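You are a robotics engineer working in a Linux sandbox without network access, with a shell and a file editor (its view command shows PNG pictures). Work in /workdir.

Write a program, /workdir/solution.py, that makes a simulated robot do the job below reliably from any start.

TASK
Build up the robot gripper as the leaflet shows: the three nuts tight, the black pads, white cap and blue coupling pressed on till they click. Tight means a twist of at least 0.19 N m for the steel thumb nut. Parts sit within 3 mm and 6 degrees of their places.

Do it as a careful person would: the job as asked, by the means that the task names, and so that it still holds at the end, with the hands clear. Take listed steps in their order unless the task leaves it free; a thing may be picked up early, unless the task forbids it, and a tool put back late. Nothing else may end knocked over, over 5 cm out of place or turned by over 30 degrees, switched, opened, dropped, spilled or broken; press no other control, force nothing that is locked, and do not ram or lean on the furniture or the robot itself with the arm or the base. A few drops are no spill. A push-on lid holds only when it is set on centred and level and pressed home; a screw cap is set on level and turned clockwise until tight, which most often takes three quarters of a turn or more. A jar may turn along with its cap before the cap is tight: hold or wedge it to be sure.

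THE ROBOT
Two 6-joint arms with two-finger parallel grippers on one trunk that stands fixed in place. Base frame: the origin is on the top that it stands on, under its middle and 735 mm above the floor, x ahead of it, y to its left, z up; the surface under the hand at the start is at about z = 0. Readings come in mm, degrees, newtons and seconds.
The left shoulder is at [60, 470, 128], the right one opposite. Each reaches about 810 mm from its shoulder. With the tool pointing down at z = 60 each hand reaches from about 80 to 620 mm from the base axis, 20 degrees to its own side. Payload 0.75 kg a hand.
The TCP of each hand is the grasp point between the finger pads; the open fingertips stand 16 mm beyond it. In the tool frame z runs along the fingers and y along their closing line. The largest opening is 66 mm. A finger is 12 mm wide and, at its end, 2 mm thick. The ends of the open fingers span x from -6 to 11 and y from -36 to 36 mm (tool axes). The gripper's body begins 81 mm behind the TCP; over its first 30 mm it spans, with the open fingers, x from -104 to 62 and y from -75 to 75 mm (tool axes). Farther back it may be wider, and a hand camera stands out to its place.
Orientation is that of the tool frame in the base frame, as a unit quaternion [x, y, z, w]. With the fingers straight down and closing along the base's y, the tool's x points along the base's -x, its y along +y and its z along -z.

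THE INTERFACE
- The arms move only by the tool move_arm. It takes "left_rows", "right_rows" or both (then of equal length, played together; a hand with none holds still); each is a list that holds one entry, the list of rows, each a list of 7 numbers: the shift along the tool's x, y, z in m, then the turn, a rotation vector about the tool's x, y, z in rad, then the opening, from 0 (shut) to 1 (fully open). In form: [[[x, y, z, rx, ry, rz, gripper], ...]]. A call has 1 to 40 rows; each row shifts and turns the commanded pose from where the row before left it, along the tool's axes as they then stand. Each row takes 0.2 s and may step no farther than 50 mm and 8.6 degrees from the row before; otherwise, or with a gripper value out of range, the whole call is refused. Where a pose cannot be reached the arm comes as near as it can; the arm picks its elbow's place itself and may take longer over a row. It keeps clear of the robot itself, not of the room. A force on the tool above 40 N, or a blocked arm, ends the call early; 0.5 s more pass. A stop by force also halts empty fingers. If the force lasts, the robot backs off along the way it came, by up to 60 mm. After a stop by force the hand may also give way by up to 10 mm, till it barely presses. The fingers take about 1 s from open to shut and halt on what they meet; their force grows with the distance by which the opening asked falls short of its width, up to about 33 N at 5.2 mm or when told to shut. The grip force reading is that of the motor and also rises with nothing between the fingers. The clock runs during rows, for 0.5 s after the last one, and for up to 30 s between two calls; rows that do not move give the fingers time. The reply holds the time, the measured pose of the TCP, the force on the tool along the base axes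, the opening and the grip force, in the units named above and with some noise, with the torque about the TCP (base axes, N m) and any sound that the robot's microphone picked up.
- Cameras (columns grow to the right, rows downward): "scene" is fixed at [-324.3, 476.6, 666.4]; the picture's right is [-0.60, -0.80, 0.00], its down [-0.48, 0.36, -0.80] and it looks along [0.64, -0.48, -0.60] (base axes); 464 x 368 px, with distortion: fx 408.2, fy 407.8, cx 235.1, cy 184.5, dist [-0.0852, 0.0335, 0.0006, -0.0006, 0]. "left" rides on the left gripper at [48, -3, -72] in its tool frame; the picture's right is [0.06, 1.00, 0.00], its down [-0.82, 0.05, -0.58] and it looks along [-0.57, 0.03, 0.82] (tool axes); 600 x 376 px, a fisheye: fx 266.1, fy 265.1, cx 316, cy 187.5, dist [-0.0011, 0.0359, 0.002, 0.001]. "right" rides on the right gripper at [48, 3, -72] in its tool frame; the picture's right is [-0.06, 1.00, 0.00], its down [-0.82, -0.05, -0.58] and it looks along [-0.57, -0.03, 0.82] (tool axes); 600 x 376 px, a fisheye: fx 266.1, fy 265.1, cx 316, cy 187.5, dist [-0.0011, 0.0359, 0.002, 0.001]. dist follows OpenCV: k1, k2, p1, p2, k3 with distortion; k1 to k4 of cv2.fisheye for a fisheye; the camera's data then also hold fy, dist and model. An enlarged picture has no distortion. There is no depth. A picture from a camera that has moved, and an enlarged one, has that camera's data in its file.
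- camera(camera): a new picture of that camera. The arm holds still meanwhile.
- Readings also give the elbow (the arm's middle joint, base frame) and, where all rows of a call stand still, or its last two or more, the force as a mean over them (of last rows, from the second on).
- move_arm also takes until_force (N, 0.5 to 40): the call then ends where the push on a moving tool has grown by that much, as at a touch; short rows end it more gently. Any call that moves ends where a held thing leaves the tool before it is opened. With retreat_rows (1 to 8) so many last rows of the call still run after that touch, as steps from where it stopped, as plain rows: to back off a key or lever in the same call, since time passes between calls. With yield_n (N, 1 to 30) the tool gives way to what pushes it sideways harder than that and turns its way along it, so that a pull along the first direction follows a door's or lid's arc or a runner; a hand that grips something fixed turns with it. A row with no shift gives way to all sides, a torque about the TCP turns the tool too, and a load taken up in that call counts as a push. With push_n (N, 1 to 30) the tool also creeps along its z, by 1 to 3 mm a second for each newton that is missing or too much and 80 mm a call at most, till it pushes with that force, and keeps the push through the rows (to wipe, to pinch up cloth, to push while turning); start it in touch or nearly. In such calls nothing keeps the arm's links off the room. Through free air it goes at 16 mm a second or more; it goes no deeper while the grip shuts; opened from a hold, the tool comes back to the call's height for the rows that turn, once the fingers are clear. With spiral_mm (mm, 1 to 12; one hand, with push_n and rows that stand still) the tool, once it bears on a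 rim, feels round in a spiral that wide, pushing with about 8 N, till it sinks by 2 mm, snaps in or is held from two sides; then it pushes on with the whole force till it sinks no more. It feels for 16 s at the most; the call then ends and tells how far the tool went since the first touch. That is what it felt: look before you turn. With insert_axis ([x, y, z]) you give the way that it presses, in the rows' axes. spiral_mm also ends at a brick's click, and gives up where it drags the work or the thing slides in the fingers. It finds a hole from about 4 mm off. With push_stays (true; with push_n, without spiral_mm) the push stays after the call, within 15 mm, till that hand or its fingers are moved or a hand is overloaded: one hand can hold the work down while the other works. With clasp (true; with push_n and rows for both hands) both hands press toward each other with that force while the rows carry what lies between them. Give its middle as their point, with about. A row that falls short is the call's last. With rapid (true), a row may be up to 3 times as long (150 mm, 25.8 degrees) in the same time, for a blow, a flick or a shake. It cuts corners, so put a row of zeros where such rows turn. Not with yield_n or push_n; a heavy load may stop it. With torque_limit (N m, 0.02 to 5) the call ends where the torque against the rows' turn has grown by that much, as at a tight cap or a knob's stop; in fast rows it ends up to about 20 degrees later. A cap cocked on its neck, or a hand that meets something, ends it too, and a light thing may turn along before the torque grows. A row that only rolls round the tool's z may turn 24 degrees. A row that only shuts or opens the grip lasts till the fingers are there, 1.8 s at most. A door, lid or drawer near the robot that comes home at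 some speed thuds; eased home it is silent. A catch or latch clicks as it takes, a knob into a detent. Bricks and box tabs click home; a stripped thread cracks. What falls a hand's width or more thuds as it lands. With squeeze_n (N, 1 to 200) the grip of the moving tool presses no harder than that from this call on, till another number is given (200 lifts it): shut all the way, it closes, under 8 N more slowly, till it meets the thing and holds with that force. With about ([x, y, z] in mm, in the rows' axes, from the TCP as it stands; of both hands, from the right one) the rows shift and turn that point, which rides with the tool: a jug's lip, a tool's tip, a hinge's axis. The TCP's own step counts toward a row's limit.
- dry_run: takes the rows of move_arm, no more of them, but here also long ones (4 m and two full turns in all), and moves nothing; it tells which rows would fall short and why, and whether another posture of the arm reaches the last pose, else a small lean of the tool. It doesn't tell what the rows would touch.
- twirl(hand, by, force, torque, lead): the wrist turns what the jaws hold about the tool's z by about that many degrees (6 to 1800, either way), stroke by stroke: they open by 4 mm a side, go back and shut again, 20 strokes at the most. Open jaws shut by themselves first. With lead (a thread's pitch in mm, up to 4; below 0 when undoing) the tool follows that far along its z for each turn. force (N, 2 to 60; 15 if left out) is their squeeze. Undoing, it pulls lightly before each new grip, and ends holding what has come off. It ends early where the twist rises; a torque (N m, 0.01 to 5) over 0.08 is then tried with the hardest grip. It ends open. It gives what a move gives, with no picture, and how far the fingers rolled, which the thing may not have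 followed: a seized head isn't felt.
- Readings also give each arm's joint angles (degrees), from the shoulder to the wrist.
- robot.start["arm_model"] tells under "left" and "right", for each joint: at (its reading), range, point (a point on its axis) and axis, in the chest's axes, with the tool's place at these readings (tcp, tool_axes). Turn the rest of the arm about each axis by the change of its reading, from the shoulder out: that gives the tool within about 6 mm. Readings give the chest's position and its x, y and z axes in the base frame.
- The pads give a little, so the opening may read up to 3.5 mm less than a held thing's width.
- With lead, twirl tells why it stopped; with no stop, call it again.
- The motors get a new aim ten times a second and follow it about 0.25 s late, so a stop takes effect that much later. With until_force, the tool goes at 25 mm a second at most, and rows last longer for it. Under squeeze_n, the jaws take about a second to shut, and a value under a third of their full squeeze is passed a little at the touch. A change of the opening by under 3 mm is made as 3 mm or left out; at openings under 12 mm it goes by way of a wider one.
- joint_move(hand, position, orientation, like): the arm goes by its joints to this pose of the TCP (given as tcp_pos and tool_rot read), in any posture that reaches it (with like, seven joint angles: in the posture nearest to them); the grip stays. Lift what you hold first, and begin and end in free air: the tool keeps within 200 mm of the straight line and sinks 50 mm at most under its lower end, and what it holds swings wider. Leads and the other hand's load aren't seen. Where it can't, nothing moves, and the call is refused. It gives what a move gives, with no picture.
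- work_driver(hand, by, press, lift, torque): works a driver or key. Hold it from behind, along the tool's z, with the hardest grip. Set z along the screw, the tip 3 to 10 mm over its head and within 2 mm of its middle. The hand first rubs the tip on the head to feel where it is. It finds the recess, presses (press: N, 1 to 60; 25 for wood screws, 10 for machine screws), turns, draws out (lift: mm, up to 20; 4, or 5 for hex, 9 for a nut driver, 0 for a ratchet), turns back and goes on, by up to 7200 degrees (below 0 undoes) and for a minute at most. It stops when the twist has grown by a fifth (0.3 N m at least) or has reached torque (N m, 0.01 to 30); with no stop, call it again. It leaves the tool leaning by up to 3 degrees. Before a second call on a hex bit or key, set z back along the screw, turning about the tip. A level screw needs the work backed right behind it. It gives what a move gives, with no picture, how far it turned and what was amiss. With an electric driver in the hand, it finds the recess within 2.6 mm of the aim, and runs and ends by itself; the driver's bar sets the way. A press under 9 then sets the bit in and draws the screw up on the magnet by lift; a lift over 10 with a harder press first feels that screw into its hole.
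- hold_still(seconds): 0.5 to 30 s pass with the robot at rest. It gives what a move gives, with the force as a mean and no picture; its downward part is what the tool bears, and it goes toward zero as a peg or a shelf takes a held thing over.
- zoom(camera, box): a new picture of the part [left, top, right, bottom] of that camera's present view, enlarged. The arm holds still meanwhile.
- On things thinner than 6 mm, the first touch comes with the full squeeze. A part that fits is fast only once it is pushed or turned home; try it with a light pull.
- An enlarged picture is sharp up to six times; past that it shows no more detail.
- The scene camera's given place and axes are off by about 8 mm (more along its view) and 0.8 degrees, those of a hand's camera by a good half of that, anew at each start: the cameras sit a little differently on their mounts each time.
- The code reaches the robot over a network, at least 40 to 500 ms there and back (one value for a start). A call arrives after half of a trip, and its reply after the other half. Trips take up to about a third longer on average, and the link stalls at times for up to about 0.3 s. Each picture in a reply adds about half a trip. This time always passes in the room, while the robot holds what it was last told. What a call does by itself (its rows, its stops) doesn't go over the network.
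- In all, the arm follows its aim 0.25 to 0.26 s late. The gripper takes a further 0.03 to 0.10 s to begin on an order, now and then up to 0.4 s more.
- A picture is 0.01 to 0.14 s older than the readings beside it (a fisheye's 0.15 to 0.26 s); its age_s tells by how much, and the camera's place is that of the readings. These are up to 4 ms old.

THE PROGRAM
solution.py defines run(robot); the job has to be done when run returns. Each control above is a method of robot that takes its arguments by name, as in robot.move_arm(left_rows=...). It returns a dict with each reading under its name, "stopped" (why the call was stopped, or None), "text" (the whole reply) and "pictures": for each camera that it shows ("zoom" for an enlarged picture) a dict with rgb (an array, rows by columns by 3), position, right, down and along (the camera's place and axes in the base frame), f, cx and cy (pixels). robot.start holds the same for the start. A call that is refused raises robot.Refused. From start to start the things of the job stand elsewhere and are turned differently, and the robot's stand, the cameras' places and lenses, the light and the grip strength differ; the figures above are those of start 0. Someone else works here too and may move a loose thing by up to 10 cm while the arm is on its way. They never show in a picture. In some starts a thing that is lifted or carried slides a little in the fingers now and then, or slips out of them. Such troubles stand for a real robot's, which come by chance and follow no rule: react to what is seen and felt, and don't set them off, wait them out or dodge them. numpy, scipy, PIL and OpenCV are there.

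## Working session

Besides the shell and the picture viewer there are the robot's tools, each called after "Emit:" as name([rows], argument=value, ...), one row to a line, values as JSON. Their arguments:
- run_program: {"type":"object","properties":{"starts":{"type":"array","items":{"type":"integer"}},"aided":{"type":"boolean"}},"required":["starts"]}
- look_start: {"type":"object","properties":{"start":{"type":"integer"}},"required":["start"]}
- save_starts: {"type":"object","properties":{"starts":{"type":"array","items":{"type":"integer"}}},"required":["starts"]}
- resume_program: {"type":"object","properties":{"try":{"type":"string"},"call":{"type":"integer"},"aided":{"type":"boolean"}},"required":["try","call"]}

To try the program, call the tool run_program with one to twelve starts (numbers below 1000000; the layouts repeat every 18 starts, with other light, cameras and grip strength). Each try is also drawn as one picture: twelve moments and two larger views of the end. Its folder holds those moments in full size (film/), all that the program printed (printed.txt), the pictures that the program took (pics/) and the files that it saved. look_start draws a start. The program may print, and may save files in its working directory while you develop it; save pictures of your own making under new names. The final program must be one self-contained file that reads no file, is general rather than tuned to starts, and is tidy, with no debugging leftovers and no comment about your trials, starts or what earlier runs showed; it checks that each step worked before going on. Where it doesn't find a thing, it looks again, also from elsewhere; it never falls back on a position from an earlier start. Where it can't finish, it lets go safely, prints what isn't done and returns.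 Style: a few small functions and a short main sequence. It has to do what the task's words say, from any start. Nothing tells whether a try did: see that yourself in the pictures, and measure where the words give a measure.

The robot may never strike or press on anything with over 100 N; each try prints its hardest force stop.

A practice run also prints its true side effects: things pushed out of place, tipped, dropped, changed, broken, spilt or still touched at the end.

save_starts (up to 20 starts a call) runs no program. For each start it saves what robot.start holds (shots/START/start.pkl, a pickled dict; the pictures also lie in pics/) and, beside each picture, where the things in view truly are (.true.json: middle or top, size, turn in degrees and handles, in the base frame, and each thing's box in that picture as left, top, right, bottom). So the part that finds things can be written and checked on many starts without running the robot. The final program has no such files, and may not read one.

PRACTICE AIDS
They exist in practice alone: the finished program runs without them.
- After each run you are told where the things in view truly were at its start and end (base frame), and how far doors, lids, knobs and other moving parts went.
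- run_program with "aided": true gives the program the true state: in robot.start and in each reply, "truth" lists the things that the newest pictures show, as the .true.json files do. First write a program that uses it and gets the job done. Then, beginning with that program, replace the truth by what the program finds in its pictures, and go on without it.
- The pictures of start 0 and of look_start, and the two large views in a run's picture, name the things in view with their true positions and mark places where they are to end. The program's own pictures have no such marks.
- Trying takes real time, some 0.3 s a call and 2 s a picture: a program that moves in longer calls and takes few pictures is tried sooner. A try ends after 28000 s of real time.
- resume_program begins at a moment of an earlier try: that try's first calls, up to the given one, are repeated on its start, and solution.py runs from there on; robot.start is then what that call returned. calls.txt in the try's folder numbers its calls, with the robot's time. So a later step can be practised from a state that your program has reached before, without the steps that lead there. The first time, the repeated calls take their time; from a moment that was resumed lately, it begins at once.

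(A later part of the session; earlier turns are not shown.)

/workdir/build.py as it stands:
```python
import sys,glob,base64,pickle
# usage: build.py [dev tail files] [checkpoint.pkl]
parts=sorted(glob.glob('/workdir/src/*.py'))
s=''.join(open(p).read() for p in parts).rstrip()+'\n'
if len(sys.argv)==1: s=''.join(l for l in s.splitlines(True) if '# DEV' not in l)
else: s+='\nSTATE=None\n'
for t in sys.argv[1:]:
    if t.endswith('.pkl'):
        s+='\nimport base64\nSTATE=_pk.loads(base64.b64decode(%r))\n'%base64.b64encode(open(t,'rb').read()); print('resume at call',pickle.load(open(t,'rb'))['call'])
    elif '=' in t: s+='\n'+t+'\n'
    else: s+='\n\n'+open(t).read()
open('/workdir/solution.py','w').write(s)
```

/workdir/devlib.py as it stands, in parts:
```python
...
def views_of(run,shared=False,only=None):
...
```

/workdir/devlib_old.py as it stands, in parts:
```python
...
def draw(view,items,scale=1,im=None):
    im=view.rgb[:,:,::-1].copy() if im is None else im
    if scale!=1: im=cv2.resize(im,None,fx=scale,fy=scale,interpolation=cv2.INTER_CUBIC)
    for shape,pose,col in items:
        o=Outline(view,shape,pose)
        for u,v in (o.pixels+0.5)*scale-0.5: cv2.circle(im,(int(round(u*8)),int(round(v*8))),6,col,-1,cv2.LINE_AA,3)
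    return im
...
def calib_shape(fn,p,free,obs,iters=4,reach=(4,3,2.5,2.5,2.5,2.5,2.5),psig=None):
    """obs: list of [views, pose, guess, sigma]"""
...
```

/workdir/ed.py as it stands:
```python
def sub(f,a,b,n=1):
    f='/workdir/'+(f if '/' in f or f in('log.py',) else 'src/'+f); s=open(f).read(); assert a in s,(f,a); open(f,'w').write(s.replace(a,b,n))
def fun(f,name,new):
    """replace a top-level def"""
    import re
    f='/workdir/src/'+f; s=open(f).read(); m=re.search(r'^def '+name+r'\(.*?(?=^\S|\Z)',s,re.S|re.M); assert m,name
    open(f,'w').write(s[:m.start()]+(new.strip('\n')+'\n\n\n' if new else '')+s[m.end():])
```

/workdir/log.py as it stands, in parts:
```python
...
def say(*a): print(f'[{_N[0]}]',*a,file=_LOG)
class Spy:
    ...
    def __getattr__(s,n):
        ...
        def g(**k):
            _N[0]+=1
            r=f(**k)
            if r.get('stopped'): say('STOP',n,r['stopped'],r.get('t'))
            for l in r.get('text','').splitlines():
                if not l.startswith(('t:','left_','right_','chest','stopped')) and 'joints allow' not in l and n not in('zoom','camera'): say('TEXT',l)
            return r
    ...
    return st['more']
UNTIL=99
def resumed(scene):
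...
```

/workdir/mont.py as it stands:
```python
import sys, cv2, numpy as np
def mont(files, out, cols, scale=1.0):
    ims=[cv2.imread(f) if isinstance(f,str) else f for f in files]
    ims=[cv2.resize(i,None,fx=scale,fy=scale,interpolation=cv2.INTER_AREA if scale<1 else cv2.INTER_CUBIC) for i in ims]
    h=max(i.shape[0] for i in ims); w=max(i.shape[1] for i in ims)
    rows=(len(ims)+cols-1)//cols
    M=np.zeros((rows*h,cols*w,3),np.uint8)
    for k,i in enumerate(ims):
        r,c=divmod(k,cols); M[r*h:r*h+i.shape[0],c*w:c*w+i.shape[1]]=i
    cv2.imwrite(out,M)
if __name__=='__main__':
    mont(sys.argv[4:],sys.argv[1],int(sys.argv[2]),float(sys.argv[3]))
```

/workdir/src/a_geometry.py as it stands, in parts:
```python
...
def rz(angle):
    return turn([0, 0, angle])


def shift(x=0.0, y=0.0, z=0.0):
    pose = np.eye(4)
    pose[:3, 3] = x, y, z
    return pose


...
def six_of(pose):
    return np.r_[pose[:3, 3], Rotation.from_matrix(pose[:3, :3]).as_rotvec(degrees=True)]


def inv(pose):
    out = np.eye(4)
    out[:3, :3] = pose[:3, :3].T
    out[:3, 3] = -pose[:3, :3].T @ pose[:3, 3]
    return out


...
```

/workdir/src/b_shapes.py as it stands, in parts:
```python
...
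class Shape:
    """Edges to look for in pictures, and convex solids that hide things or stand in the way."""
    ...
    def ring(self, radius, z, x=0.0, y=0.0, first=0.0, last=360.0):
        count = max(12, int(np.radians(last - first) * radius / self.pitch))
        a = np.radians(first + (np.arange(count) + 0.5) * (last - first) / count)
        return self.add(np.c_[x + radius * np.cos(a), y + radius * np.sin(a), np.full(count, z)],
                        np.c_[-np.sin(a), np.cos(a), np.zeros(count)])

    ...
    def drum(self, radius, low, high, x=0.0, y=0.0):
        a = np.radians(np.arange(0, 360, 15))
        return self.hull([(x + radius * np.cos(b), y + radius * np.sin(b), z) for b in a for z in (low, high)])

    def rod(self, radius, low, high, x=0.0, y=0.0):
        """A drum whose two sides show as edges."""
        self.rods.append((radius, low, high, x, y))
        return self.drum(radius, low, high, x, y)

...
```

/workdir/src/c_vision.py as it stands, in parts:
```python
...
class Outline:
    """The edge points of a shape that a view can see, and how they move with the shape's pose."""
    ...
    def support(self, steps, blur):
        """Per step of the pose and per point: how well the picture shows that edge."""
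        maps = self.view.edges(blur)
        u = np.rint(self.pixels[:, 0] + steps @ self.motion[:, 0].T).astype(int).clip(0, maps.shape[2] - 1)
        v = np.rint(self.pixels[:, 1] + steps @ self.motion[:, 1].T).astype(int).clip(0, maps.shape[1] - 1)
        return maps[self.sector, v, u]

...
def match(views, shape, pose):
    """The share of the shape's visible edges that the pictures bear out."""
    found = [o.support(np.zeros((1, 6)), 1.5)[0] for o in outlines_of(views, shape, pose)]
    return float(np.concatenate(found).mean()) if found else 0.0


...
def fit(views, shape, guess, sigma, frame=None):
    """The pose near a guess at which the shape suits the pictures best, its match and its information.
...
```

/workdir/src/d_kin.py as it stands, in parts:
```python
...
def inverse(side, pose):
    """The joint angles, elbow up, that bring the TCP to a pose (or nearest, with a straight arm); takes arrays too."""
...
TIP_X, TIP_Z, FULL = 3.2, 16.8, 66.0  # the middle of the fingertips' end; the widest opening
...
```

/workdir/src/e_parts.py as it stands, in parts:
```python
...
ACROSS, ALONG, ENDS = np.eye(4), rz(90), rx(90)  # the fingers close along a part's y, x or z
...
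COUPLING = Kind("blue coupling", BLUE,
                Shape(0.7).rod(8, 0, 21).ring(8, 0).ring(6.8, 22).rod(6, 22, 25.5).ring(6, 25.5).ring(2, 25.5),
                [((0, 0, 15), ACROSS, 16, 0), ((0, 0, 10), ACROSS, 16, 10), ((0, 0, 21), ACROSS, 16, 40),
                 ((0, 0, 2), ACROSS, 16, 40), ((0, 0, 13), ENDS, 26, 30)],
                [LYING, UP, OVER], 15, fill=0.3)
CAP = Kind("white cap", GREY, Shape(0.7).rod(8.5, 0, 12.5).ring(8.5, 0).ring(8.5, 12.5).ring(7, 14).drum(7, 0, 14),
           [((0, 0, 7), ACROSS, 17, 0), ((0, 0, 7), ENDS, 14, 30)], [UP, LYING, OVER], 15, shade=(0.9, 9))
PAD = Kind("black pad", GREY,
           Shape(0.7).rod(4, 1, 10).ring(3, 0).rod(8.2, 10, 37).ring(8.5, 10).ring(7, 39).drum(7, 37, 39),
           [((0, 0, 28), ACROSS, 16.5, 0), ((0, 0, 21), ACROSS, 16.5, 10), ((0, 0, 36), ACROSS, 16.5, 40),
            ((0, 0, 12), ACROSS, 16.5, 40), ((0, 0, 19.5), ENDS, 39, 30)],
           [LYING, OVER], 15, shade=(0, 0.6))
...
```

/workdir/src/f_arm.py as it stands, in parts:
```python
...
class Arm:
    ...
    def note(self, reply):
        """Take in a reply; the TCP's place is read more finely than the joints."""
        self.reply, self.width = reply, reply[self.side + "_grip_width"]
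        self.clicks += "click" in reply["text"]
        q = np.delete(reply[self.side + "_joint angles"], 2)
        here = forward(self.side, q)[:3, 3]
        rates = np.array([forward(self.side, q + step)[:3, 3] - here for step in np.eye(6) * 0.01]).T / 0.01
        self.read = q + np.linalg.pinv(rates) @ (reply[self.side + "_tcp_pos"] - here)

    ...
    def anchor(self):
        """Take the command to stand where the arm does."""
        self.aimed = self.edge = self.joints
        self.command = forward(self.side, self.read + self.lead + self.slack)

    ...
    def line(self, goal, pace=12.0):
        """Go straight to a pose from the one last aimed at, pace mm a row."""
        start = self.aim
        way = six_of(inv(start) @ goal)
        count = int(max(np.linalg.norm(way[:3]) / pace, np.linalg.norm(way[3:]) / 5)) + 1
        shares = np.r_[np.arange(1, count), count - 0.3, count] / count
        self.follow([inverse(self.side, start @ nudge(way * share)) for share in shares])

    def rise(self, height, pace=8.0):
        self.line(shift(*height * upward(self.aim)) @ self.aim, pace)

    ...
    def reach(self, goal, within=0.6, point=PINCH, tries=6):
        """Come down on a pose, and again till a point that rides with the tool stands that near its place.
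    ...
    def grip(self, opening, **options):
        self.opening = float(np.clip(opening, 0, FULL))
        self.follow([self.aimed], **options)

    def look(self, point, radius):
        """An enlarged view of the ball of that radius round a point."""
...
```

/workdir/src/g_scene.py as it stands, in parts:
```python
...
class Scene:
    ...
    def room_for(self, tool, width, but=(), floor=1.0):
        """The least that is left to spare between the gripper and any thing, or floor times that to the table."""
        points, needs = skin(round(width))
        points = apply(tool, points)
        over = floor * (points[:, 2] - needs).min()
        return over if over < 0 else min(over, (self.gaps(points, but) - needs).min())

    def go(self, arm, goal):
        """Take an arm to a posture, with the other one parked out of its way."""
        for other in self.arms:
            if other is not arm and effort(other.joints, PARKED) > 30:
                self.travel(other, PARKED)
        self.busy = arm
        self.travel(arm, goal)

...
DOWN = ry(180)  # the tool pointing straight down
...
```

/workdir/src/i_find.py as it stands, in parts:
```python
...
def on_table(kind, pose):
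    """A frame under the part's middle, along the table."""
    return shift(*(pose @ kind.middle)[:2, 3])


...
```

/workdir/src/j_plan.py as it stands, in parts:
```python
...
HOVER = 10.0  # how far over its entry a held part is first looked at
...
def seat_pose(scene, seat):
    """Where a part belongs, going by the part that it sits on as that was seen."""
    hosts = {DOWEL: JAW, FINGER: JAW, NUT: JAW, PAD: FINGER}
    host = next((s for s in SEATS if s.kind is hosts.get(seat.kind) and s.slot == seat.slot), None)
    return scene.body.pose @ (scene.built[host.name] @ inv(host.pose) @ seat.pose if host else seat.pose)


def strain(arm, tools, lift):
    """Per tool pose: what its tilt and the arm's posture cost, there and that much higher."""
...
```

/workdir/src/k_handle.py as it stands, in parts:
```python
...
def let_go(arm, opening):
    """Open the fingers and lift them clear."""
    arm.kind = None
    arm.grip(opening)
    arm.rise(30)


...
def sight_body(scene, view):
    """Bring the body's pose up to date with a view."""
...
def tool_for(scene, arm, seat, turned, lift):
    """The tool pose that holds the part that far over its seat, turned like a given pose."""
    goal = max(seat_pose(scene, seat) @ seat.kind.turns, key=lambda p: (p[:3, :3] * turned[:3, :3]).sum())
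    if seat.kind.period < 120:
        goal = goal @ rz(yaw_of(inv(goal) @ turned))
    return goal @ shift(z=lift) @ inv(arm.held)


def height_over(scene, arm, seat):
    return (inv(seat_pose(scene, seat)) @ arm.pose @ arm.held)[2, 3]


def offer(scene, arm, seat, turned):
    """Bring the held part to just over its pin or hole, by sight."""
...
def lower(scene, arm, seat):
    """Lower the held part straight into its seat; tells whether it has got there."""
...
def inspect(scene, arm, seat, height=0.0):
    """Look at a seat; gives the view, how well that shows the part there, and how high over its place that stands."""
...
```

View /workdir/v/a.png

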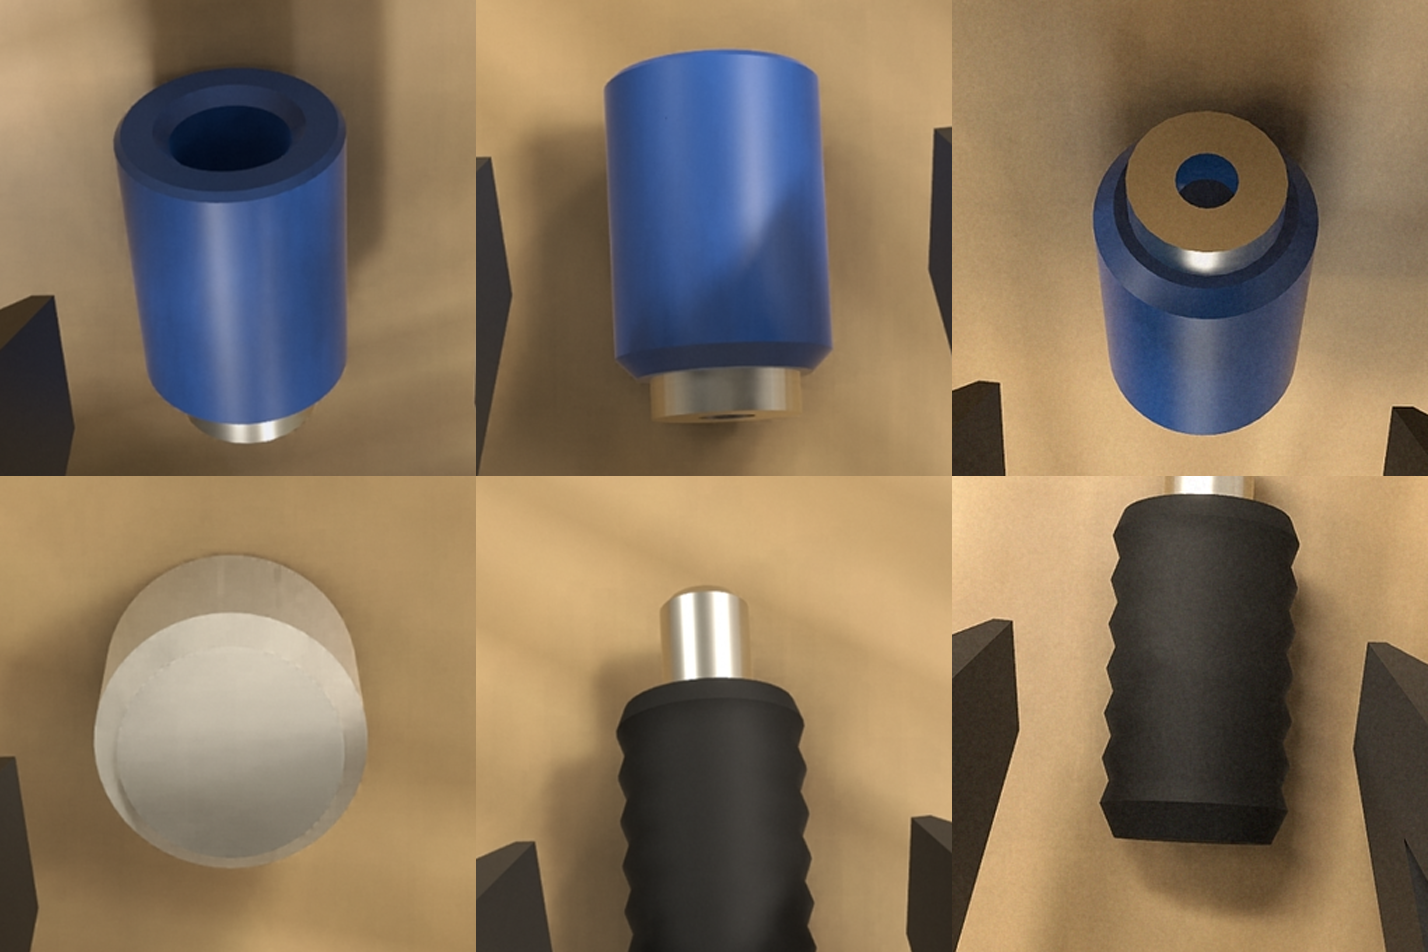

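```bash
cd /workdir; cat > t29.py <<'EOF'
from devlib import *
ALL={v.n:v for v in views_of('023_start4',only={716,736,824,916,994,1037,1072,1107,1131,1167,1186,744,829,1002,1044,1079,1192,1138,723,1118,1175})}
def start(v,kind,xy,rest,shape):
    best=None
    for yaw in range(0,360,10) if rest is not None else [0]:
        r=kind.rests[0] 
        pose=shift(*xy)@rz(yaw)@r
        o=Outline(v,shape,pose)
        steps=np.array([(x,y,0) for x in range(-6,7,1) for y in range(-6,7,1)],float)
        s=o.support(np.c_[steps@pose[:3,:3],0*steps],3).mean(1)
        if best is None or s.max()>best[0]: best=s.max(),shift(*steps[s.argmax()])@pose
    pose,sc,_=fit([v],shape,best[1],[2,2,2,1,1,5],on_table(kind,best[1])); print(v.n,round(sc,2),(pose@kind.middle)[:3,3])
    return [[v],pose,pose,[3,3,3,2,2,2]]
def coupling(p):
    return (Shape(0.7).rod(8,p['c0'],p['h1']).ring(8,p['c0']).ring(p['r0'],0).ring(p['rb'],0).ring(8,p['h1']).ring(p['r2'],p['h2']).rod(p['rc'],p['h2'],p['H']).ring(p['rc'],p['H']).ring(p['rh'],p['H'])
      .drum(p['r0'],0,1).drum(p['r2'],p['h1'],p['h2']))
p=dict(c0=0.6,r0=7.4,rb=5.4,h1=20.5,h2=22,r2=6.5,rc=5.5,H=25,rh=2.1)
obs=[start(ALL[n],COUPLING,xy,1,coupling(p)) for n,xy in {716:(71.7,-55.7),736:(353.5,-242.6),824:(89.6,-199.5),916:(408,196),994:(409,199.5)}.items()]
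p=calib_shape(coupling,p,list(p),obs,6)
ims=[draw(o[0][0],[(coupling(p),o[1],(0,255,0))]) for o in obs]
for o in obs: print((o[1]@shift(z=12.5))[:3,3], round(match(o[0],coupling(p),o[1]),2))
def cap(p): return Shape(0.7).rod(8.5,p['c0'],p['h1']).ring(8.5,p['c0']).ring(8.5,p['h1']).ring(p['r2'],p['H']).drum(p['r2'],0,p['H'])
p=dict(c0=0.01,h1=12.5,r2=7,H=14)
obs=[start(ALL[1037],CAP,(342.8,-382.8),None,cap(p))]
p=calib_shape(cap,p,['h1','r2','H'],obs,6); ims+=[draw(o[0][0],[(cap(p),o[1],(0,255,0))]) for o in obs];print(obs[0][1][:3,3])
def pad(p): return (Shape(0.7).rod(p['rs'],p['c0'],p['h0']).ring(p['r0'],0).ring(p['rs'],p['c0']).ring(p['r1'],p['h0']).rod(p['R'],p['h1'],p['h2']).ring(p['r2'],p['H']).drum(p['r2'],p['h2'],p['H']).drum(p['r1'],p['h0'],p['h1']))
p=dict(rs=4,c0=1,r0=3,h0=10,r1=7.5,R=8.1,h1=11,h2=37,r2=7.3,H=39)
obs=[start(ALL[n],PAD,xy,1,pad(p)) for n,xy in {1072:(369.6,-338),1107:(440,-64.5),1131:(88.3,-241),1167:(436.3,7.4),1186:(93.5,159.5)}.items()]
p=calib_shape(pad,p,['c0','r0','h0','r1','R','r2','H'],obs,6); ims+=[draw(o[0][0],[(pad(p),o[1],(0,255,0))]) for o in obs]
for o in obs: print((o[1]@shift(z=19.5))[:3,3], round(match(o[0],pad(p),o[1]),2))
mont([i[70:530,120:480] for i in ims],'v/a.png',4)
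EOF
python3 t29.py
```

```text
716 0.83 [ 72.12 -55.86   7.49]
736 0.71 [ 352.96 -243.02    8.82]
824 0.9 [  90.13 -200.13    5.89]
916 0.91 [409.32 195.28   9.6 ]
994 0.89 [409.71 199.21   9.86]
rms 0.2927283988156202 {'c0': 0.48, 'r0': 7.48, 'rb': 5.24, 'h1': 20.62, 'h2': 22.16, 'r2': 6.5, 'rc': 5.51, 'H': 25.15, 'rh': 2.13}
[ 72.17 -55.85   7.18] 0.84
[ 352.63 -243.3     8.1 ] 0.73
[  90.13 -200.61    5.79] 0.9
[408.91 195.29   9.54] 0.91
[409.28 199.22   9.76] 0.9
1037 0.7 [ 342.93 -383.48    6.95]
rms 0.24247666249539218 {'c0': 0.01, 'h1': 12.01, 'r2': 6.98, 'H': 13.52}
[ 342.97 -383.45    0.45]
1072 0.73 [ 369.   -338.5     9.05]
1107 0.7 [440.18 -64.86   8.68]
1131 0.74 [  88.17 -242.07    7.53]
1167 0.76 [436.37   8.39   8.86]
1186 0.77 [ 93.76 159.06   8.53]
rms 0.40217651256539827 {'rs': 4.0, 'c0': 1.01, 'r0': 3.0, 'h0': 9.99, 'r1': 7.55, 'R': 8.15, 'h1': 11.0, 'h2': 37.0, 'r2': 6.93, 'H': 38.99}
[ 369.02 -338.49    9.07] 0.74
[440.18 -65.     9.14] 0.7
[  88.16 -242.05    7.51] 0.76
[436.23   8.48   9.32] 0.76
[ 93.75 159.03   8.54] 0.79
```

View /workdir/v/a.png

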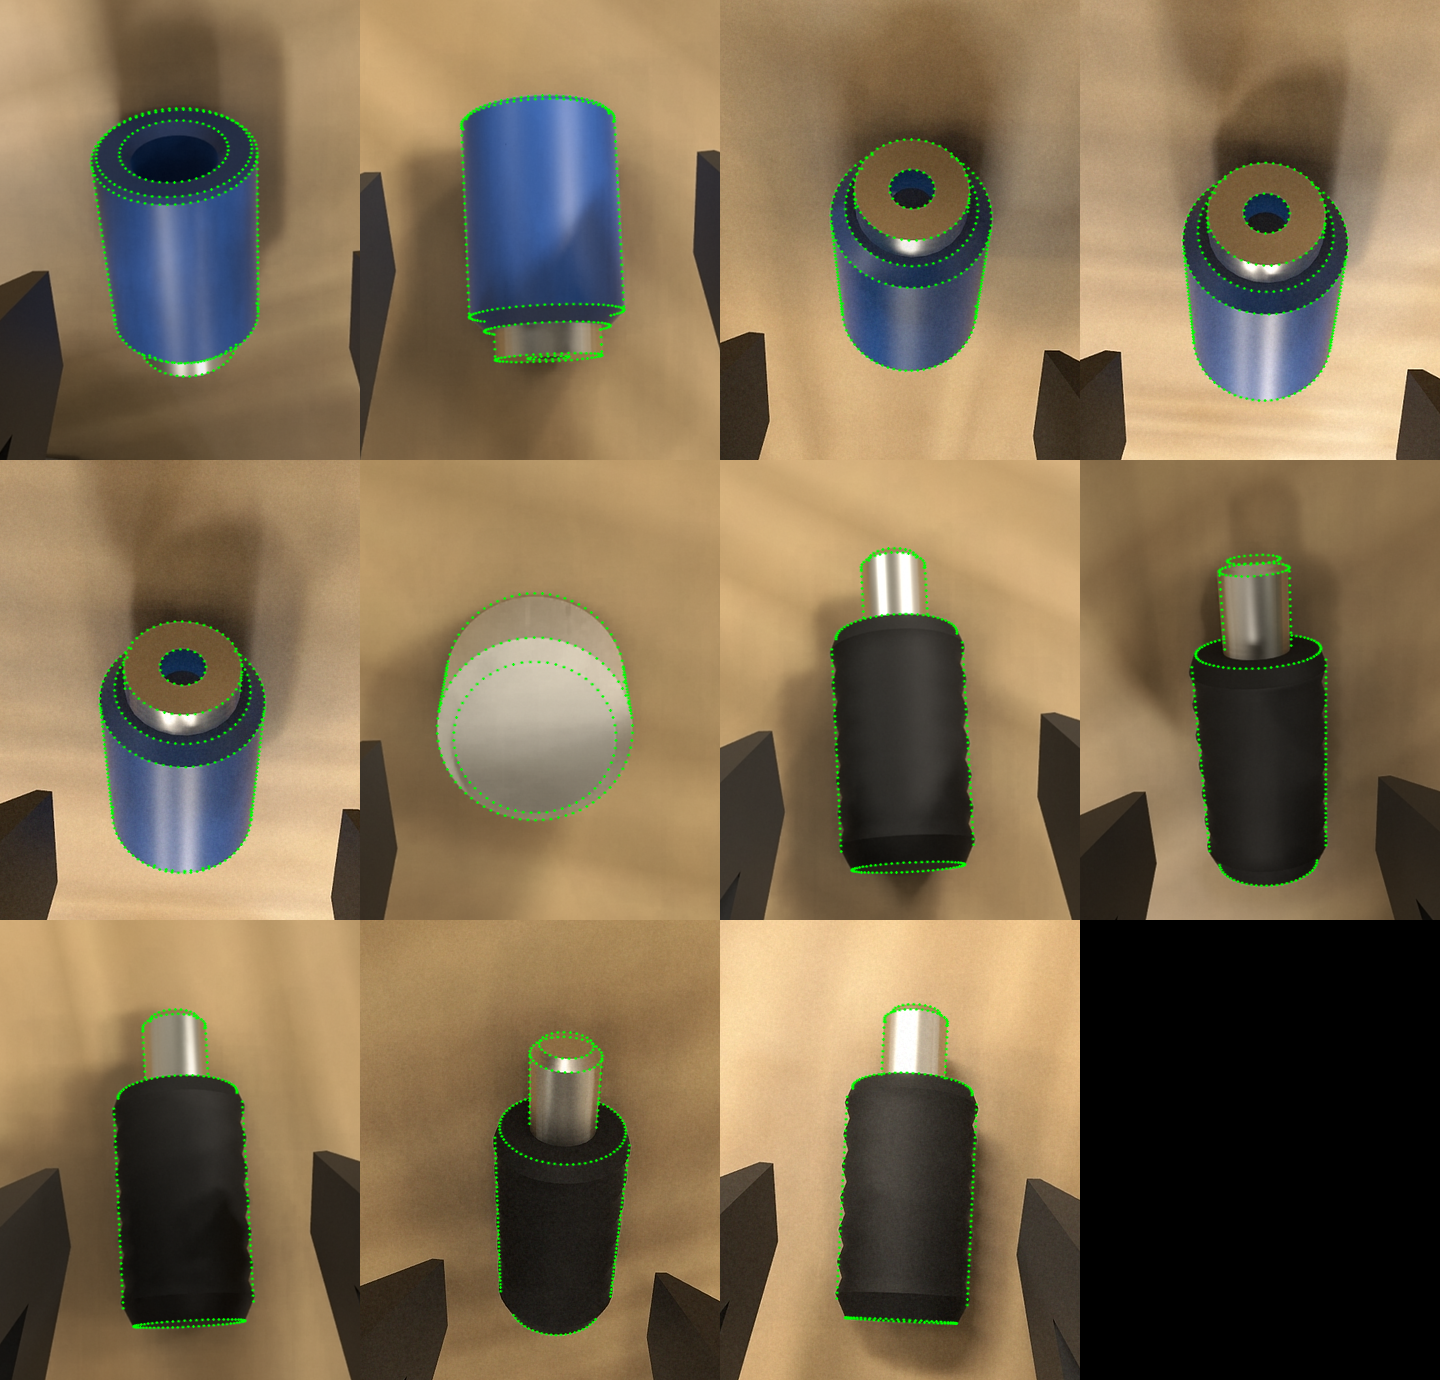

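```bash
cd /workdir; python3 - <<'EOF'
import ed
ed.sub('e_parts.py','''Shape(0.7).rod(8, 0, 21).ring(8, 0).ring(6.8, 22).rod(6, 22, 25.5).ring(6, 25.5).ring(2, 25.5),''',
'''Shape(0.7).rod(8, 0.5, 20.5).ring(8, 0.5).ring(5.25, 0).ring(8, 20.5).ring(6.5, 22).drum(6.5, 0, 22)
                .rod(5.5, 22, 25).ring(5.5, 25).ring(2.1, 25),''')
ed.sub('e_parts.py','((0, 0, 21), ACROSS, 16, 40),\n                 ((0, 0, 2), ACROSS, 16, 40), ((0, 0, 13), ENDS, 26, 30)]','((0, 0, 20), ACROSS, 16, 40),\n                 ((0, 0, 2), ACROSS, 16, 40), ((0, 0, 12.5), ENDS, 25, 30)]')
ed.sub('e_parts.py','Shape(0.7).rod(8.5, 0, 12.5).ring(8.5, 0).ring(8.5, 12.5).ring(7, 14).drum(7, 0, 14)','Shape(0.7).rod(8.5, 0, 12).ring(8.5, 0).ring(8.5, 12).ring(7, 13.5).drum(7, 0, 13.5)')
ed.sub('e_parts.py','((0, 0, 7), ENDS, 14, 30)]','((0, 0, 7), ENDS, 13.5, 30)]')
ed.sub('e_parts.py','Shape(0.7).rod(4, 1, 10).ring(3, 0).rod(8.2, 10, 37).ring(8.5, 10).ring(7, 39).drum(7, 37, 39)','Shape(0.7).rod(4, 1, 10).ring(3, 0).ring(4, 1).ring(7.55, 10).rod(8.15, 11, 37).ring(7, 39).drum(7, 10, 39)')
ed.sub('f_arm.py','self.clicks += "click" in reply["text"]','self.clicks += "snap" in reply["text"] or "click" in reply["text"]')
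EOF
cat > x6.py <<'EOF'
def tell(tag,scene,arm,seat):
    say('    '+tag, six_of(inv(seat_pose(scene, seat)) @ arm.pose @ arm.held)[:5], 'lag', (arm.pose-arm.aim)[:3,3], arm.reply[arm.side + '_force'], arm.clicks, arm.width, arm.reply['t'])
def spiral(scene,arm,seat,push,mm):
    axis=(-arm.pose[2,:3]).tolist()
    arm.note(arm.robot.move_arm(**{arm.side+'_rows':[[[0,0,0,0,0,0,arm.opening/FULL]]*2]},push_n=push,spiral_mm=mm,insert_axis=axis))
    tell('spiral',scene,arm,seat)
    arm.anchor()
    arm.note(arm.robot.hold_still(seconds=0.5)); tell('after',scene,arm,seat)
def insert(scene, arm, seat, turned):
    scene.go(arm, inverse(arm.side, tool_for(scene, arm, seat, turned, seat.entry + HOVER)))
    for _ in range(3):
        offer(scene, arm, seat, turned)
        if lower(scene, arm, seat): return
        say('    BLOCKED')
        arm.line(shift(z=max(0,(arm.pose-arm.aim)[2,3]-2)) @ arm.aim, 3)
        spiral(scene,arm,seat,10,3)
        arm.look((seat_pose(scene, seat)@seat.kind.middle)[:3,3],30)
        if height_over(scene,arm,seat)<6: return
        arm.line(tool_for(scene, arm, seat, turned, seat.entry + HOVER), 6)
    raise Exception('x')
def press_home(scene, arm, seat, opening):
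    c0=arm.clicks
    if seat.slot==1:
      for k in range(14):
        arm.line(shift(z=-3) @ arm.aim, 3); tell('push',scene,arm,seat)
        if arm.clicks>c0 or arm.reply[arm.side + '_force'][2]>32: break
      arm.line(shift(z=max(0,(arm.pose-arm.aim)[2,3]-1)) @ arm.aim, 3)
    else:
      for push in (14,18,22,26,30):
        spiral(scene,arm,seat,push,1)
        if arm.clicks>c0: break
    arm.look((seat_pose(scene, seat)@seat.kind.middle)[:3,3],30)
    let_go(arm, opening)
EOF
python3 build.py log.py x6.py runs/022_start4/ck_14.pkl
```

```text
resume at call 710
```

Emit:
resume_program(try="022_start4", call=710)

```text
start 4: the program ran to its end; ended at 3344 s after 721 calls; force stops 0; side effects: none; picture: runs/024_start4/film.png
truly, at the start (base frame, mm): base jaw middle [382.0, -40.0, 24.0], turned 63.0 degrees; brass dowel middle [399.0, -261.0, 11.0], turned -153.0 degrees; gripper finger middle [380.0, -132.0, 8.0], turned 21.0 degrees; base jaw middle [159.0, 97.0, 24.0], turned -41.0 degrees; brass dowel middle [284.0, -359.0, 11.0], turned 117.0 degrees; gripper finger middle [273.0, 240.0, 8.0], turned -91.0 degrees; base jaw middle [339.0, 228.0, 24.0], turned -23.0 degrees; brass dowel middle [189.0, -325.0, 11.0], turned 39.0 degrees; gripper finger middle [427.0, 147.0, 8.0], turned 100.0 degrees; ejector spring middle [348.0, -197.0, 13.0], turned 88.0 degrees; ejector star middle [318.0, 138.0, 4.0], turned -12.0 degrees; steel thumb nut middle [446.0, -151.0, 8.0], turned 96.0 degrees; grip pad middle [443.0, -63.0, 8.0], turned -27.0 degrees; steel thumb nut middle [259.0, -115.0, 8.0], turned -28.0 degrees; grip pad middle [439.0, 8.0, 8.0], turned 155.0 degrees; steel thumb nut middle [154.0, -253.0, 8.0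], turned 0.0 degrees
truly, at the end (base frame, mm): base jaw middle [258.0, -67.0, 70.0], turned -120.0 degrees; brass dowel middle [263.0, -57.0, 66.0], turned -125.0 degrees; gripper finger middle [332.0, -20.0, 73.0], turned 2.0 degrees; base jaw middle [258.0, 27.0, 70.0], turned 119.0 degrees; brass dowel middle [263.0, 17.0, 66.0], turned 175.0 degrees; gripper finger middle [262.0, -61.0, 73.0], turned -120.0 degrees; base jaw middle [339.0, -20.0, 70.0], turned 1.0 degrees; brass dowel middle [328.0, -20.0, 66.0], turned 30.0 degrees; gripper finger middle [261.0, 20.0, 73.0], turned 120.0 degrees; ejector spring middle [285.0, -21.0, 71.0], turned 118.0 degrees; ejector star middle [277.0, -20.0, 88.0], turned -90.0 degrees; steel thumb nut middle [351.0, -20.0, 85.0], turned 97.0 degrees; grip pad middle [443.0, -63.0, 8.0], turned -27.0 degrees; steel thumb nut middle [252.0, -77.0, 85.0], turned -45.0 degrees; grip pad middle [439.0, 8.0, 8.0], turned 155.0 degrees; steel thumb nut middle [252.0, 37.0, 85.0], turned 0.0 degrees
Not done: blue coupling, white cap, black pad 1, black pad 2, black pad 3
```

```bash
cd /workdir; cat > lg.sh <<'EOF'
#!/bin/bash
# lg.sh run [from] [exclude]
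grep -v 'reach' runs/$1/log.txt | awk -F'[][]' -v n=${2:-0} '$2>=n' | grep -vE "${3:-body|patch|CHECK|record}" | sed 's/array//g; s/np.float64//g; s/  */ /g' | cut -c1-${4:-200}
EOF
chmod +x lg.sh; ./lg.sh 024_start4 | head -150
```

```text
[710] == blue coupling None right 184 [ 71.37 -55.72 7.57]
[713] seen 0.65 [ 71.93 -56.31 8.38] right cost 29 g10 w16 take 12 tilt 15 open 12 put 8 tilt 15 open 12
[716] closer 0.83 [ 0.3 -0.72 0.72 -0. 0.1 0. ] z -0.4
[720] shut 15.0 of 16 31.7 off [-0.2 0.59 0.71]
[722] held [(([ 0.28, -0.06, -0.29, -0.02, 0.02, -0.1 ]), 0.83), (([ 0.34, -0.06, -0.4 , -0.02, 0.09, -0.09]), 0.83)]
[724] held [(([ 0.03, 0.01, -0.03, -0.02, 0.19, -0.06]), 0.85), (([ 0.04, 0.01, -0.04, -0.02, 0.21, -0.06]), 0.85)]
[729] == blue coupling blue coupling right 73 [ 350. -240. 8.]
[731] seen 0.67 [ 354.99 -243.64 8.98] right cost 73 g0 w16 take 22 tilt 38 open 12 put 51 tilt 52 open 12
[735] closer 0.7 [ 0.06 -0.08 0.8 0.04 -0.15 -0.06] z 0.3
[740] shut 14.8 of 16 32.0 off [0.67 0.21 0.44]
[742] held [(([-0.14, -0.14, -0.48, 0.05, 0.25, -0.06]), 0.76), (([ 0.06, -0.13, -0.79, 0.05, 0.31, -0.07]), 0.78)]
[744] held [(([ 0.29, 0.03, -0.44, 0.01, 0.07, -0.01]), 0.79), (([ 0.31, 0.03, -0.48, 0.01, 0.06, -0.01]), 0.79)]
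[745] off [ 9.96 -7.51 4. 0.45 -1.01 2.22]
[749] held [(([ 0.04, 0.03, -0.08, 0.03, -0.06, -0.03]), 0.78), (([ 0.05, 0.03, -0.09, 0.03, -0.08, -0.03]), 0.79)]
[750] off [ 0.76 0.57 3.06 -0.06 0.26 0.03]
[755] off [-0.06 -0. 4.15 0.17 0.11 -0.02]
[756] lower 8.5 [ 0.69 -0.19 9.61 0.07 -0.04] [-1.2, -1.0, 3.8] 0
[757] lower 2.5 [ 0.55 0.04 7.73 0.11 -0.12] [-1.4, -0.3, 8.2] 0
[757] BLOCKED
[759] STOP move_arm stopped in row 2 (right hand): it sank and bears again, or is held from two sides; the commanded pose is now the measured one 1739.7
[759] TEXT the right tool went since the first touch: [-0.1, 0.4, -2.8]
[759] spiral [ 0.38 -0.22 5.05 -0.72 -0.4 ] lag [ 0.61 0.37 -0.75] [-1.4, 2.6, 2.3] 0 14.8 1739.7
[760] after [ 0.39 -0.31 5.05 -0.66 -0.42] lag [-0. -0.1 0. ] [-0.2, 2.9, 0.2] 0 14.8 1740.8
[762] TEXT the right tool went since the first touch: [0.0, -0.1, -1.0]
[762] spiral [ 0.57 -0.27 4.07 -0.33 -0.66] lag [ 0.03 -0.19 -0.99] [-3.0, -11.1, 7.9] 0 14.8 1758.4
[763] after [ 0.56 -0.34 4.1 -0.42 -0.76] lag [-0.02 0. 0.01] [-3.2, -12.1, 8.1] 0 14.8 1759.5
[764] TEXT the right tool went since the first touch: [-0.2, -0.2, -0.2]
[764] spiral [ 0.52 -0.24 3.89 -0.12 -0.91] lag [-0.28 -0.2 -0.21] [-5.1, 2.3, 12.4] 0 14.8 1776.3
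[765] after [ 0.53 -0.22 3.89 -0.1 -0.89] lag [ 0.01 -0. -0. ] [-4.2, 2.6, 11.2] 0 14.8 1777.4
[766] TEXT the right tool went since the first touch: [-0.2, -0.2, 0.0]
[766] spiral [ 0.59 -0.14 3.72 -0.12 -1.18] lag [-0.17 -0.09 -0.2 ] [-4.3, 4.3, 11.5] 0 14.8 1794.2
[767] after [ 0.6 -0.14 3.72 -0.12 -1.19] lag [0. 0. 0.] [-4.5, 5.1, 10.7] 0 14.8 1795.4
[768] TEXT the right tool went since the first touch: [-0.1, -0.1, 0.0]
[768] spiral [ 0.54 -0.14 3.65 0.42 -1.41] lag [-0.14 -0.09 -0.09] [-2.0, -0.7, 10.4] 0 14.8 1812.2
[769] after [ 0.55 -0.14 3.75 0.43 -1.41] lag [-0. -0. 0.1] [-3.4, -2.7, 9.2] 0 14.8 1813.3
[770] TEXT the right tool went since the first touch: [0.0, -0.1, 0.0]
[770] spiral [ 0.54 -0.11 3.63 0.78 -1.37] lag [ 0.04 -0. 0. ] [0.8, -2.9, 9.0] 0 14.8 1830.1
[771] after [ 0.54 -0.11 3.63 0.78 -1.37] lag [0. 0. 0.] [-0.1, -2.1, 9.6] 0 14.8 1831.2
[775] inspect [-0.09 -0.31 4.58 -0.03 0. 0. ] 0.73
[775] MISHAP the part does not show in its seat
```

```bash
cd /workdir; ./lg.sh 024_start4 775 'body|CHECK|record' 130 | head -24; python3 - <<'EOF'
import ed
ed.sub('log.py',"            _N[0]+=1\n","            _N[0]+=1; s.count+=1\n            if s.count>LIMIT: raise SystemExit('call limit')\n")
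ed.sub('log.py',"s._r=r;","s._r=r; s.count=0;")
ed.sub('log.py',"UNTIL=99","UNTIL=99; LIMIT=2500")
EOF
python3 - <<'EOF'
from devlib import *
V=views_of('024_start4',only={761,772,775})
mont([v.rgb[:,:,::-1].copy() for v in V],'v/a.png',3,0.8)
EOF
```

```text
[775] inspect [-0.09 -0.31 4.58 -0.03 0. 0. ] 0.73
[775] MISHAP the part does not show in its seat
[779] patch 779 [ 343. -382.] 776 white cap 0.85 1.0 ((0.91), 1.53, 1.0)
[779] patch 779 [ 371. -337.] 930 black pad 0.74 1.0 ((0.85), 0.45, 1.0)
[779] patch 779 [440. -64.] 387 spring 0.31 None ((0.75), 0.43, 0.91)
[784] patch 784 [354. 428.] 840 brass dowel 0.29 None ((0.89), 0.16, 0.19)
[786] patch 786 [352. 428.] 1365 brass dowel 0.31 None ((1.0), 0.46, 0.29)
[788] patch 788 [351. 511.] 1310 brass dowel 0.23 None ((0.55), 0.23, 0.3)
[821] patch 790 [437. -62.] 892 black pad 0.68 1.0 ((0.82), 0.4, 1.0)
[821] patch 790 [438. 6.] 700 black pad 0.65 1.0 ((0.81), 0.38, 1.0)
[821] patch 792 [207. 9.] 63 base jaw 0.57 0.39 ((0.41), 1.2, 0.98)
[821] patch 798 [ 93. 293.] 122 spring 0.11 None ((0.25), 1.05, 1.0)
[821] patch 802 [352. 508.] 1365 brass dowel 0.24 None ((0.45), 0.21, 0.4)
[821] patch 802 [352. 430.] 608 brass dowel 0.26 None ((0.58), 0.16, 0.31)
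[821] patch 804 [166. 526.] 98 spring 0.06 None ((0.18), 1.04, 0.11)
[821] patch 804 [353. 507.] 842 brass dowel 0.4 None ((1.0), 0.47, 0.4)
[821] patch 804 [346. 434.] 162 brass dowel 0.4 None ((0.74), 1.12, 0.75)
[821] patch 809 [ 372. -335.] 619 black pad 0.75 1.0 ((0.87), 0.42, 1.0)
[821] patch 811 [ 372. -336.] 482 black pad 0.78 1.0 ((0.82), 0.44, 1.0)
[821] patch 811 [ 343. -382.] 262 white cap 0.86 1.0 ((0.85), 1.49, 1.0)
[821] patch 813 [ 342. -381.] 280 white cap 0.87 1.0 ((0.91), 1.48, 1.0)
[821] patch 813 [ 371. -335.] 445 black pad 0.72 1.0 ((0.79), 0.4, 1.0)
[821] patch 819 [136. 24.] 121 spring 0.11 None ((0.18), 1.07, 1.0)
[821] patch 821 [438. 6.] 893 black pad 0.72 1.0 ((0.85), 0.44, 1.0)
```

View /workdir/v/a.png

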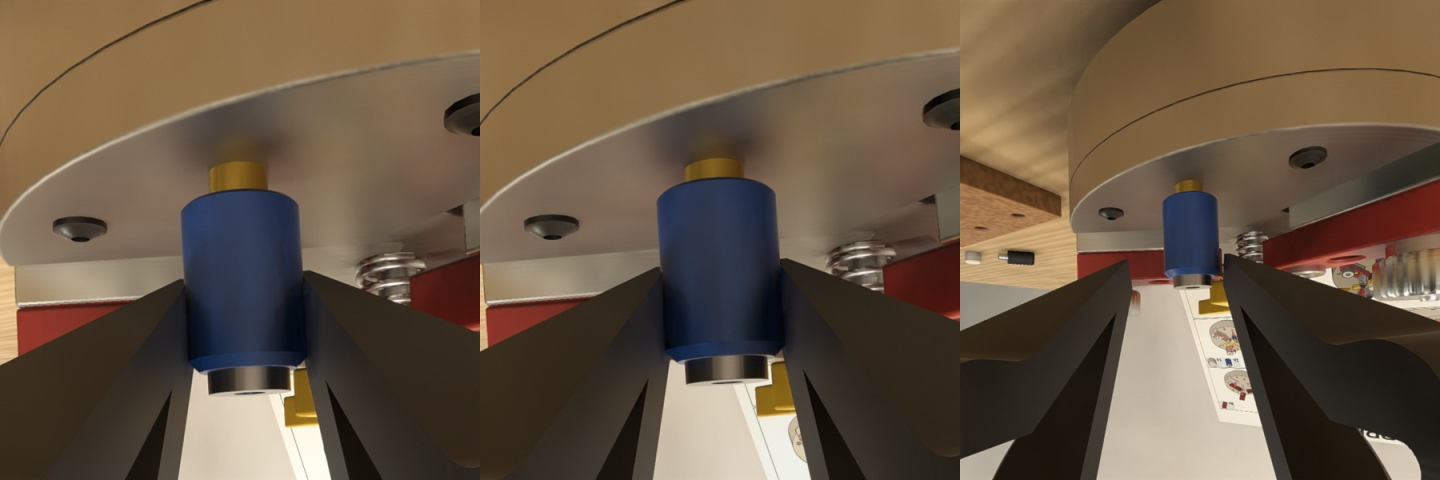

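```bash
cd /workdir; cat > x6.py <<'EOF'
LIMIT=330
def tell(tag,scene,arm,seat,held):
    say('    '+tag, six_of(inv(seat_pose(scene, seat)) @ arm.pose @ held)[:5], 'lag', (arm.pose-arm.aim)[:3,3], arm.reply[arm.side + '_force'], arm.clicks, arm.width, arm.reply['t'])
def insert(scene, arm, seat, turned):
    scene.go(arm, inverse(arm.side, tool_for(scene, arm, seat, turned, seat.entry + HOVER)))
    offer(scene, arm, seat, turned)
    lower(scene, arm, seat)
def push(scene,arm,seat,held,most):
    c0=arm.clicks
    for k in range(16):
        arm.line(shift(z=-3) @ arm.aim, 3); tell('push',scene,arm,seat,held)
        if arm.clicks>c0 or arm.reply[arm.side + '_force'][2]>most: break
    arm.line(shift(z=max(0,(arm.pose-arm.aim)[2,3]-1)) @ arm.aim, 4); tell('eased',scene,arm,seat,held)
    return arm.clicks>c0
def press_home(scene, arm, seat, opening):
    done=push(scene,arm,seat,arm.held,{1:8}.get(seat.slot,30))
    let_go(arm, opening)
    inspect(scene,arm,seat,1)
    if done: return
    top=seat_pose(scene,seat)@seat.kind.middle@seat.kind.middle
    tip=shift(TIP_X,0,TIP_Z)
    tools=np.array([shift(*top[:3,3])@rz(yaw)@DOWN@inv(tip) for yaw in range(0,360,15)])
    tool=tools[(strain(arm,tools,25)+[-3*min(scene.room_for(t,0),8) for t in tools]).argmin()]
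    scene.go(arm,inverse(arm.side,shift(z=35)@tool))
    arm.grip(0)
    sight_body(scene,arm.look(top[:3,3],70))
    top=seat_pose(scene,seat)@seat.kind.middle@seat.kind.middle
    tool=shift(*top[:3,3]-(tool@tip)[:3,3])@tool
    arm.reach(shift(z=9)@tool,0.7,tip)
    arm.line(tool,4)
    held=inv(tool)@seat_pose(scene,seat)
    tell('touch',scene,arm,seat,held)
    arm.look(top[:3,3],30)
    push(scene,arm,seat,held,32)
    arm.rise(30); arm.grip(40)
EOF
python3 build.py log.py x6.py runs/022_start4/ck_14.pkl
```

```text
resume at call 710
```

Emit:
resume_program(try="022_start4", call=710)

```text
start 4: the program ran to its end; ended at 2150 s after 271 calls; force stops 0; side effects: none; picture: runs/025_start4/film.png
truly, at the start (base frame, mm): base jaw middle [382.0, -40.0, 24.0], turned 63.0 degrees; brass dowel middle [399.0, -261.0, 11.0], turned -153.0 degrees; gripper finger middle [380.0, -132.0, 8.0], turned 21.0 degrees; base jaw middle [159.0, 97.0, 24.0], turned -41.0 degrees; brass dowel middle [284.0, -359.0, 11.0], turned 117.0 degrees; gripper finger middle [273.0, 240.0, 8.0], turned -91.0 degrees; base jaw middle [339.0, 228.0, 24.0], turned -23.0 degrees; brass dowel middle [189.0, -325.0, 11.0], turned 39.0 degrees; gripper finger middle [427.0, 147.0, 8.0], turned 100.0 degrees; ejector spring middle [348.0, -197.0, 13.0], turned 88.0 degrees; ejector star middle [318.0, 138.0, 4.0], turned -12.0 degrees; steel thumb nut middle [446.0, -151.0, 8.0], turned 96.0 degrees; grip pad middle [443.0, -63.0, 8.0], turned -27.0 degrees; steel thumb nut middle [259.0, -115.0, 8.0], turned -28.0 degrees; grip pad middle [439.0, 8.0, 8.0], turned 155.0 degrees; steel thumb nut middle [154.0, -253.0, 8.0], turned 0.0 degrees
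truly, at the end (base frame, mm): base jaw middle [258.0, -67.0, 70.0], turned -120.0 degrees; brass dowel middle [264.0, -57.0, 66.0], turned -125.0 degrees; gripper finger middle [332.0, -20.0, 73.0], turned 2.0 degrees; base jaw middle [258.0, 27.0, 70.0], turned 120.0 degrees; brass dowel middle [264.0, 17.0, 66.0], turned 175.0 degrees; gripper finger middle [262.0, -61.0, 73.0], turned -121.0 degrees; base jaw middle [339.0, -20.0, 70.0], turned 1.0 degrees; brass dowel middle [328.0, -20.0, 66.0], turned 30.0 degrees; gripper finger middle [262.0, 20.0, 73.0], turned 121.0 degrees; ejector spring middle [285.0, -21.0, 71.0], turned 118.0 degrees; ejector star middle [277.0, -20.0, 88.0], turned -90.0 degrees; steel thumb nut middle [351.0, -20.0, 85.0], turned 97.0 degrees; grip pad middle [272.0, 2.0, 91.0], turned 160.0 degrees; steel thumb nut middle [252.0, -77.0, 85.0], turned -46.0 degrees; grip pad middle [272.0, -43.0, 91.0], turned -133.0 degrees; steel thumb nut middle [252.0, 37.0, 85.0], turned 1.0 degrees
The gripper is built up.
```

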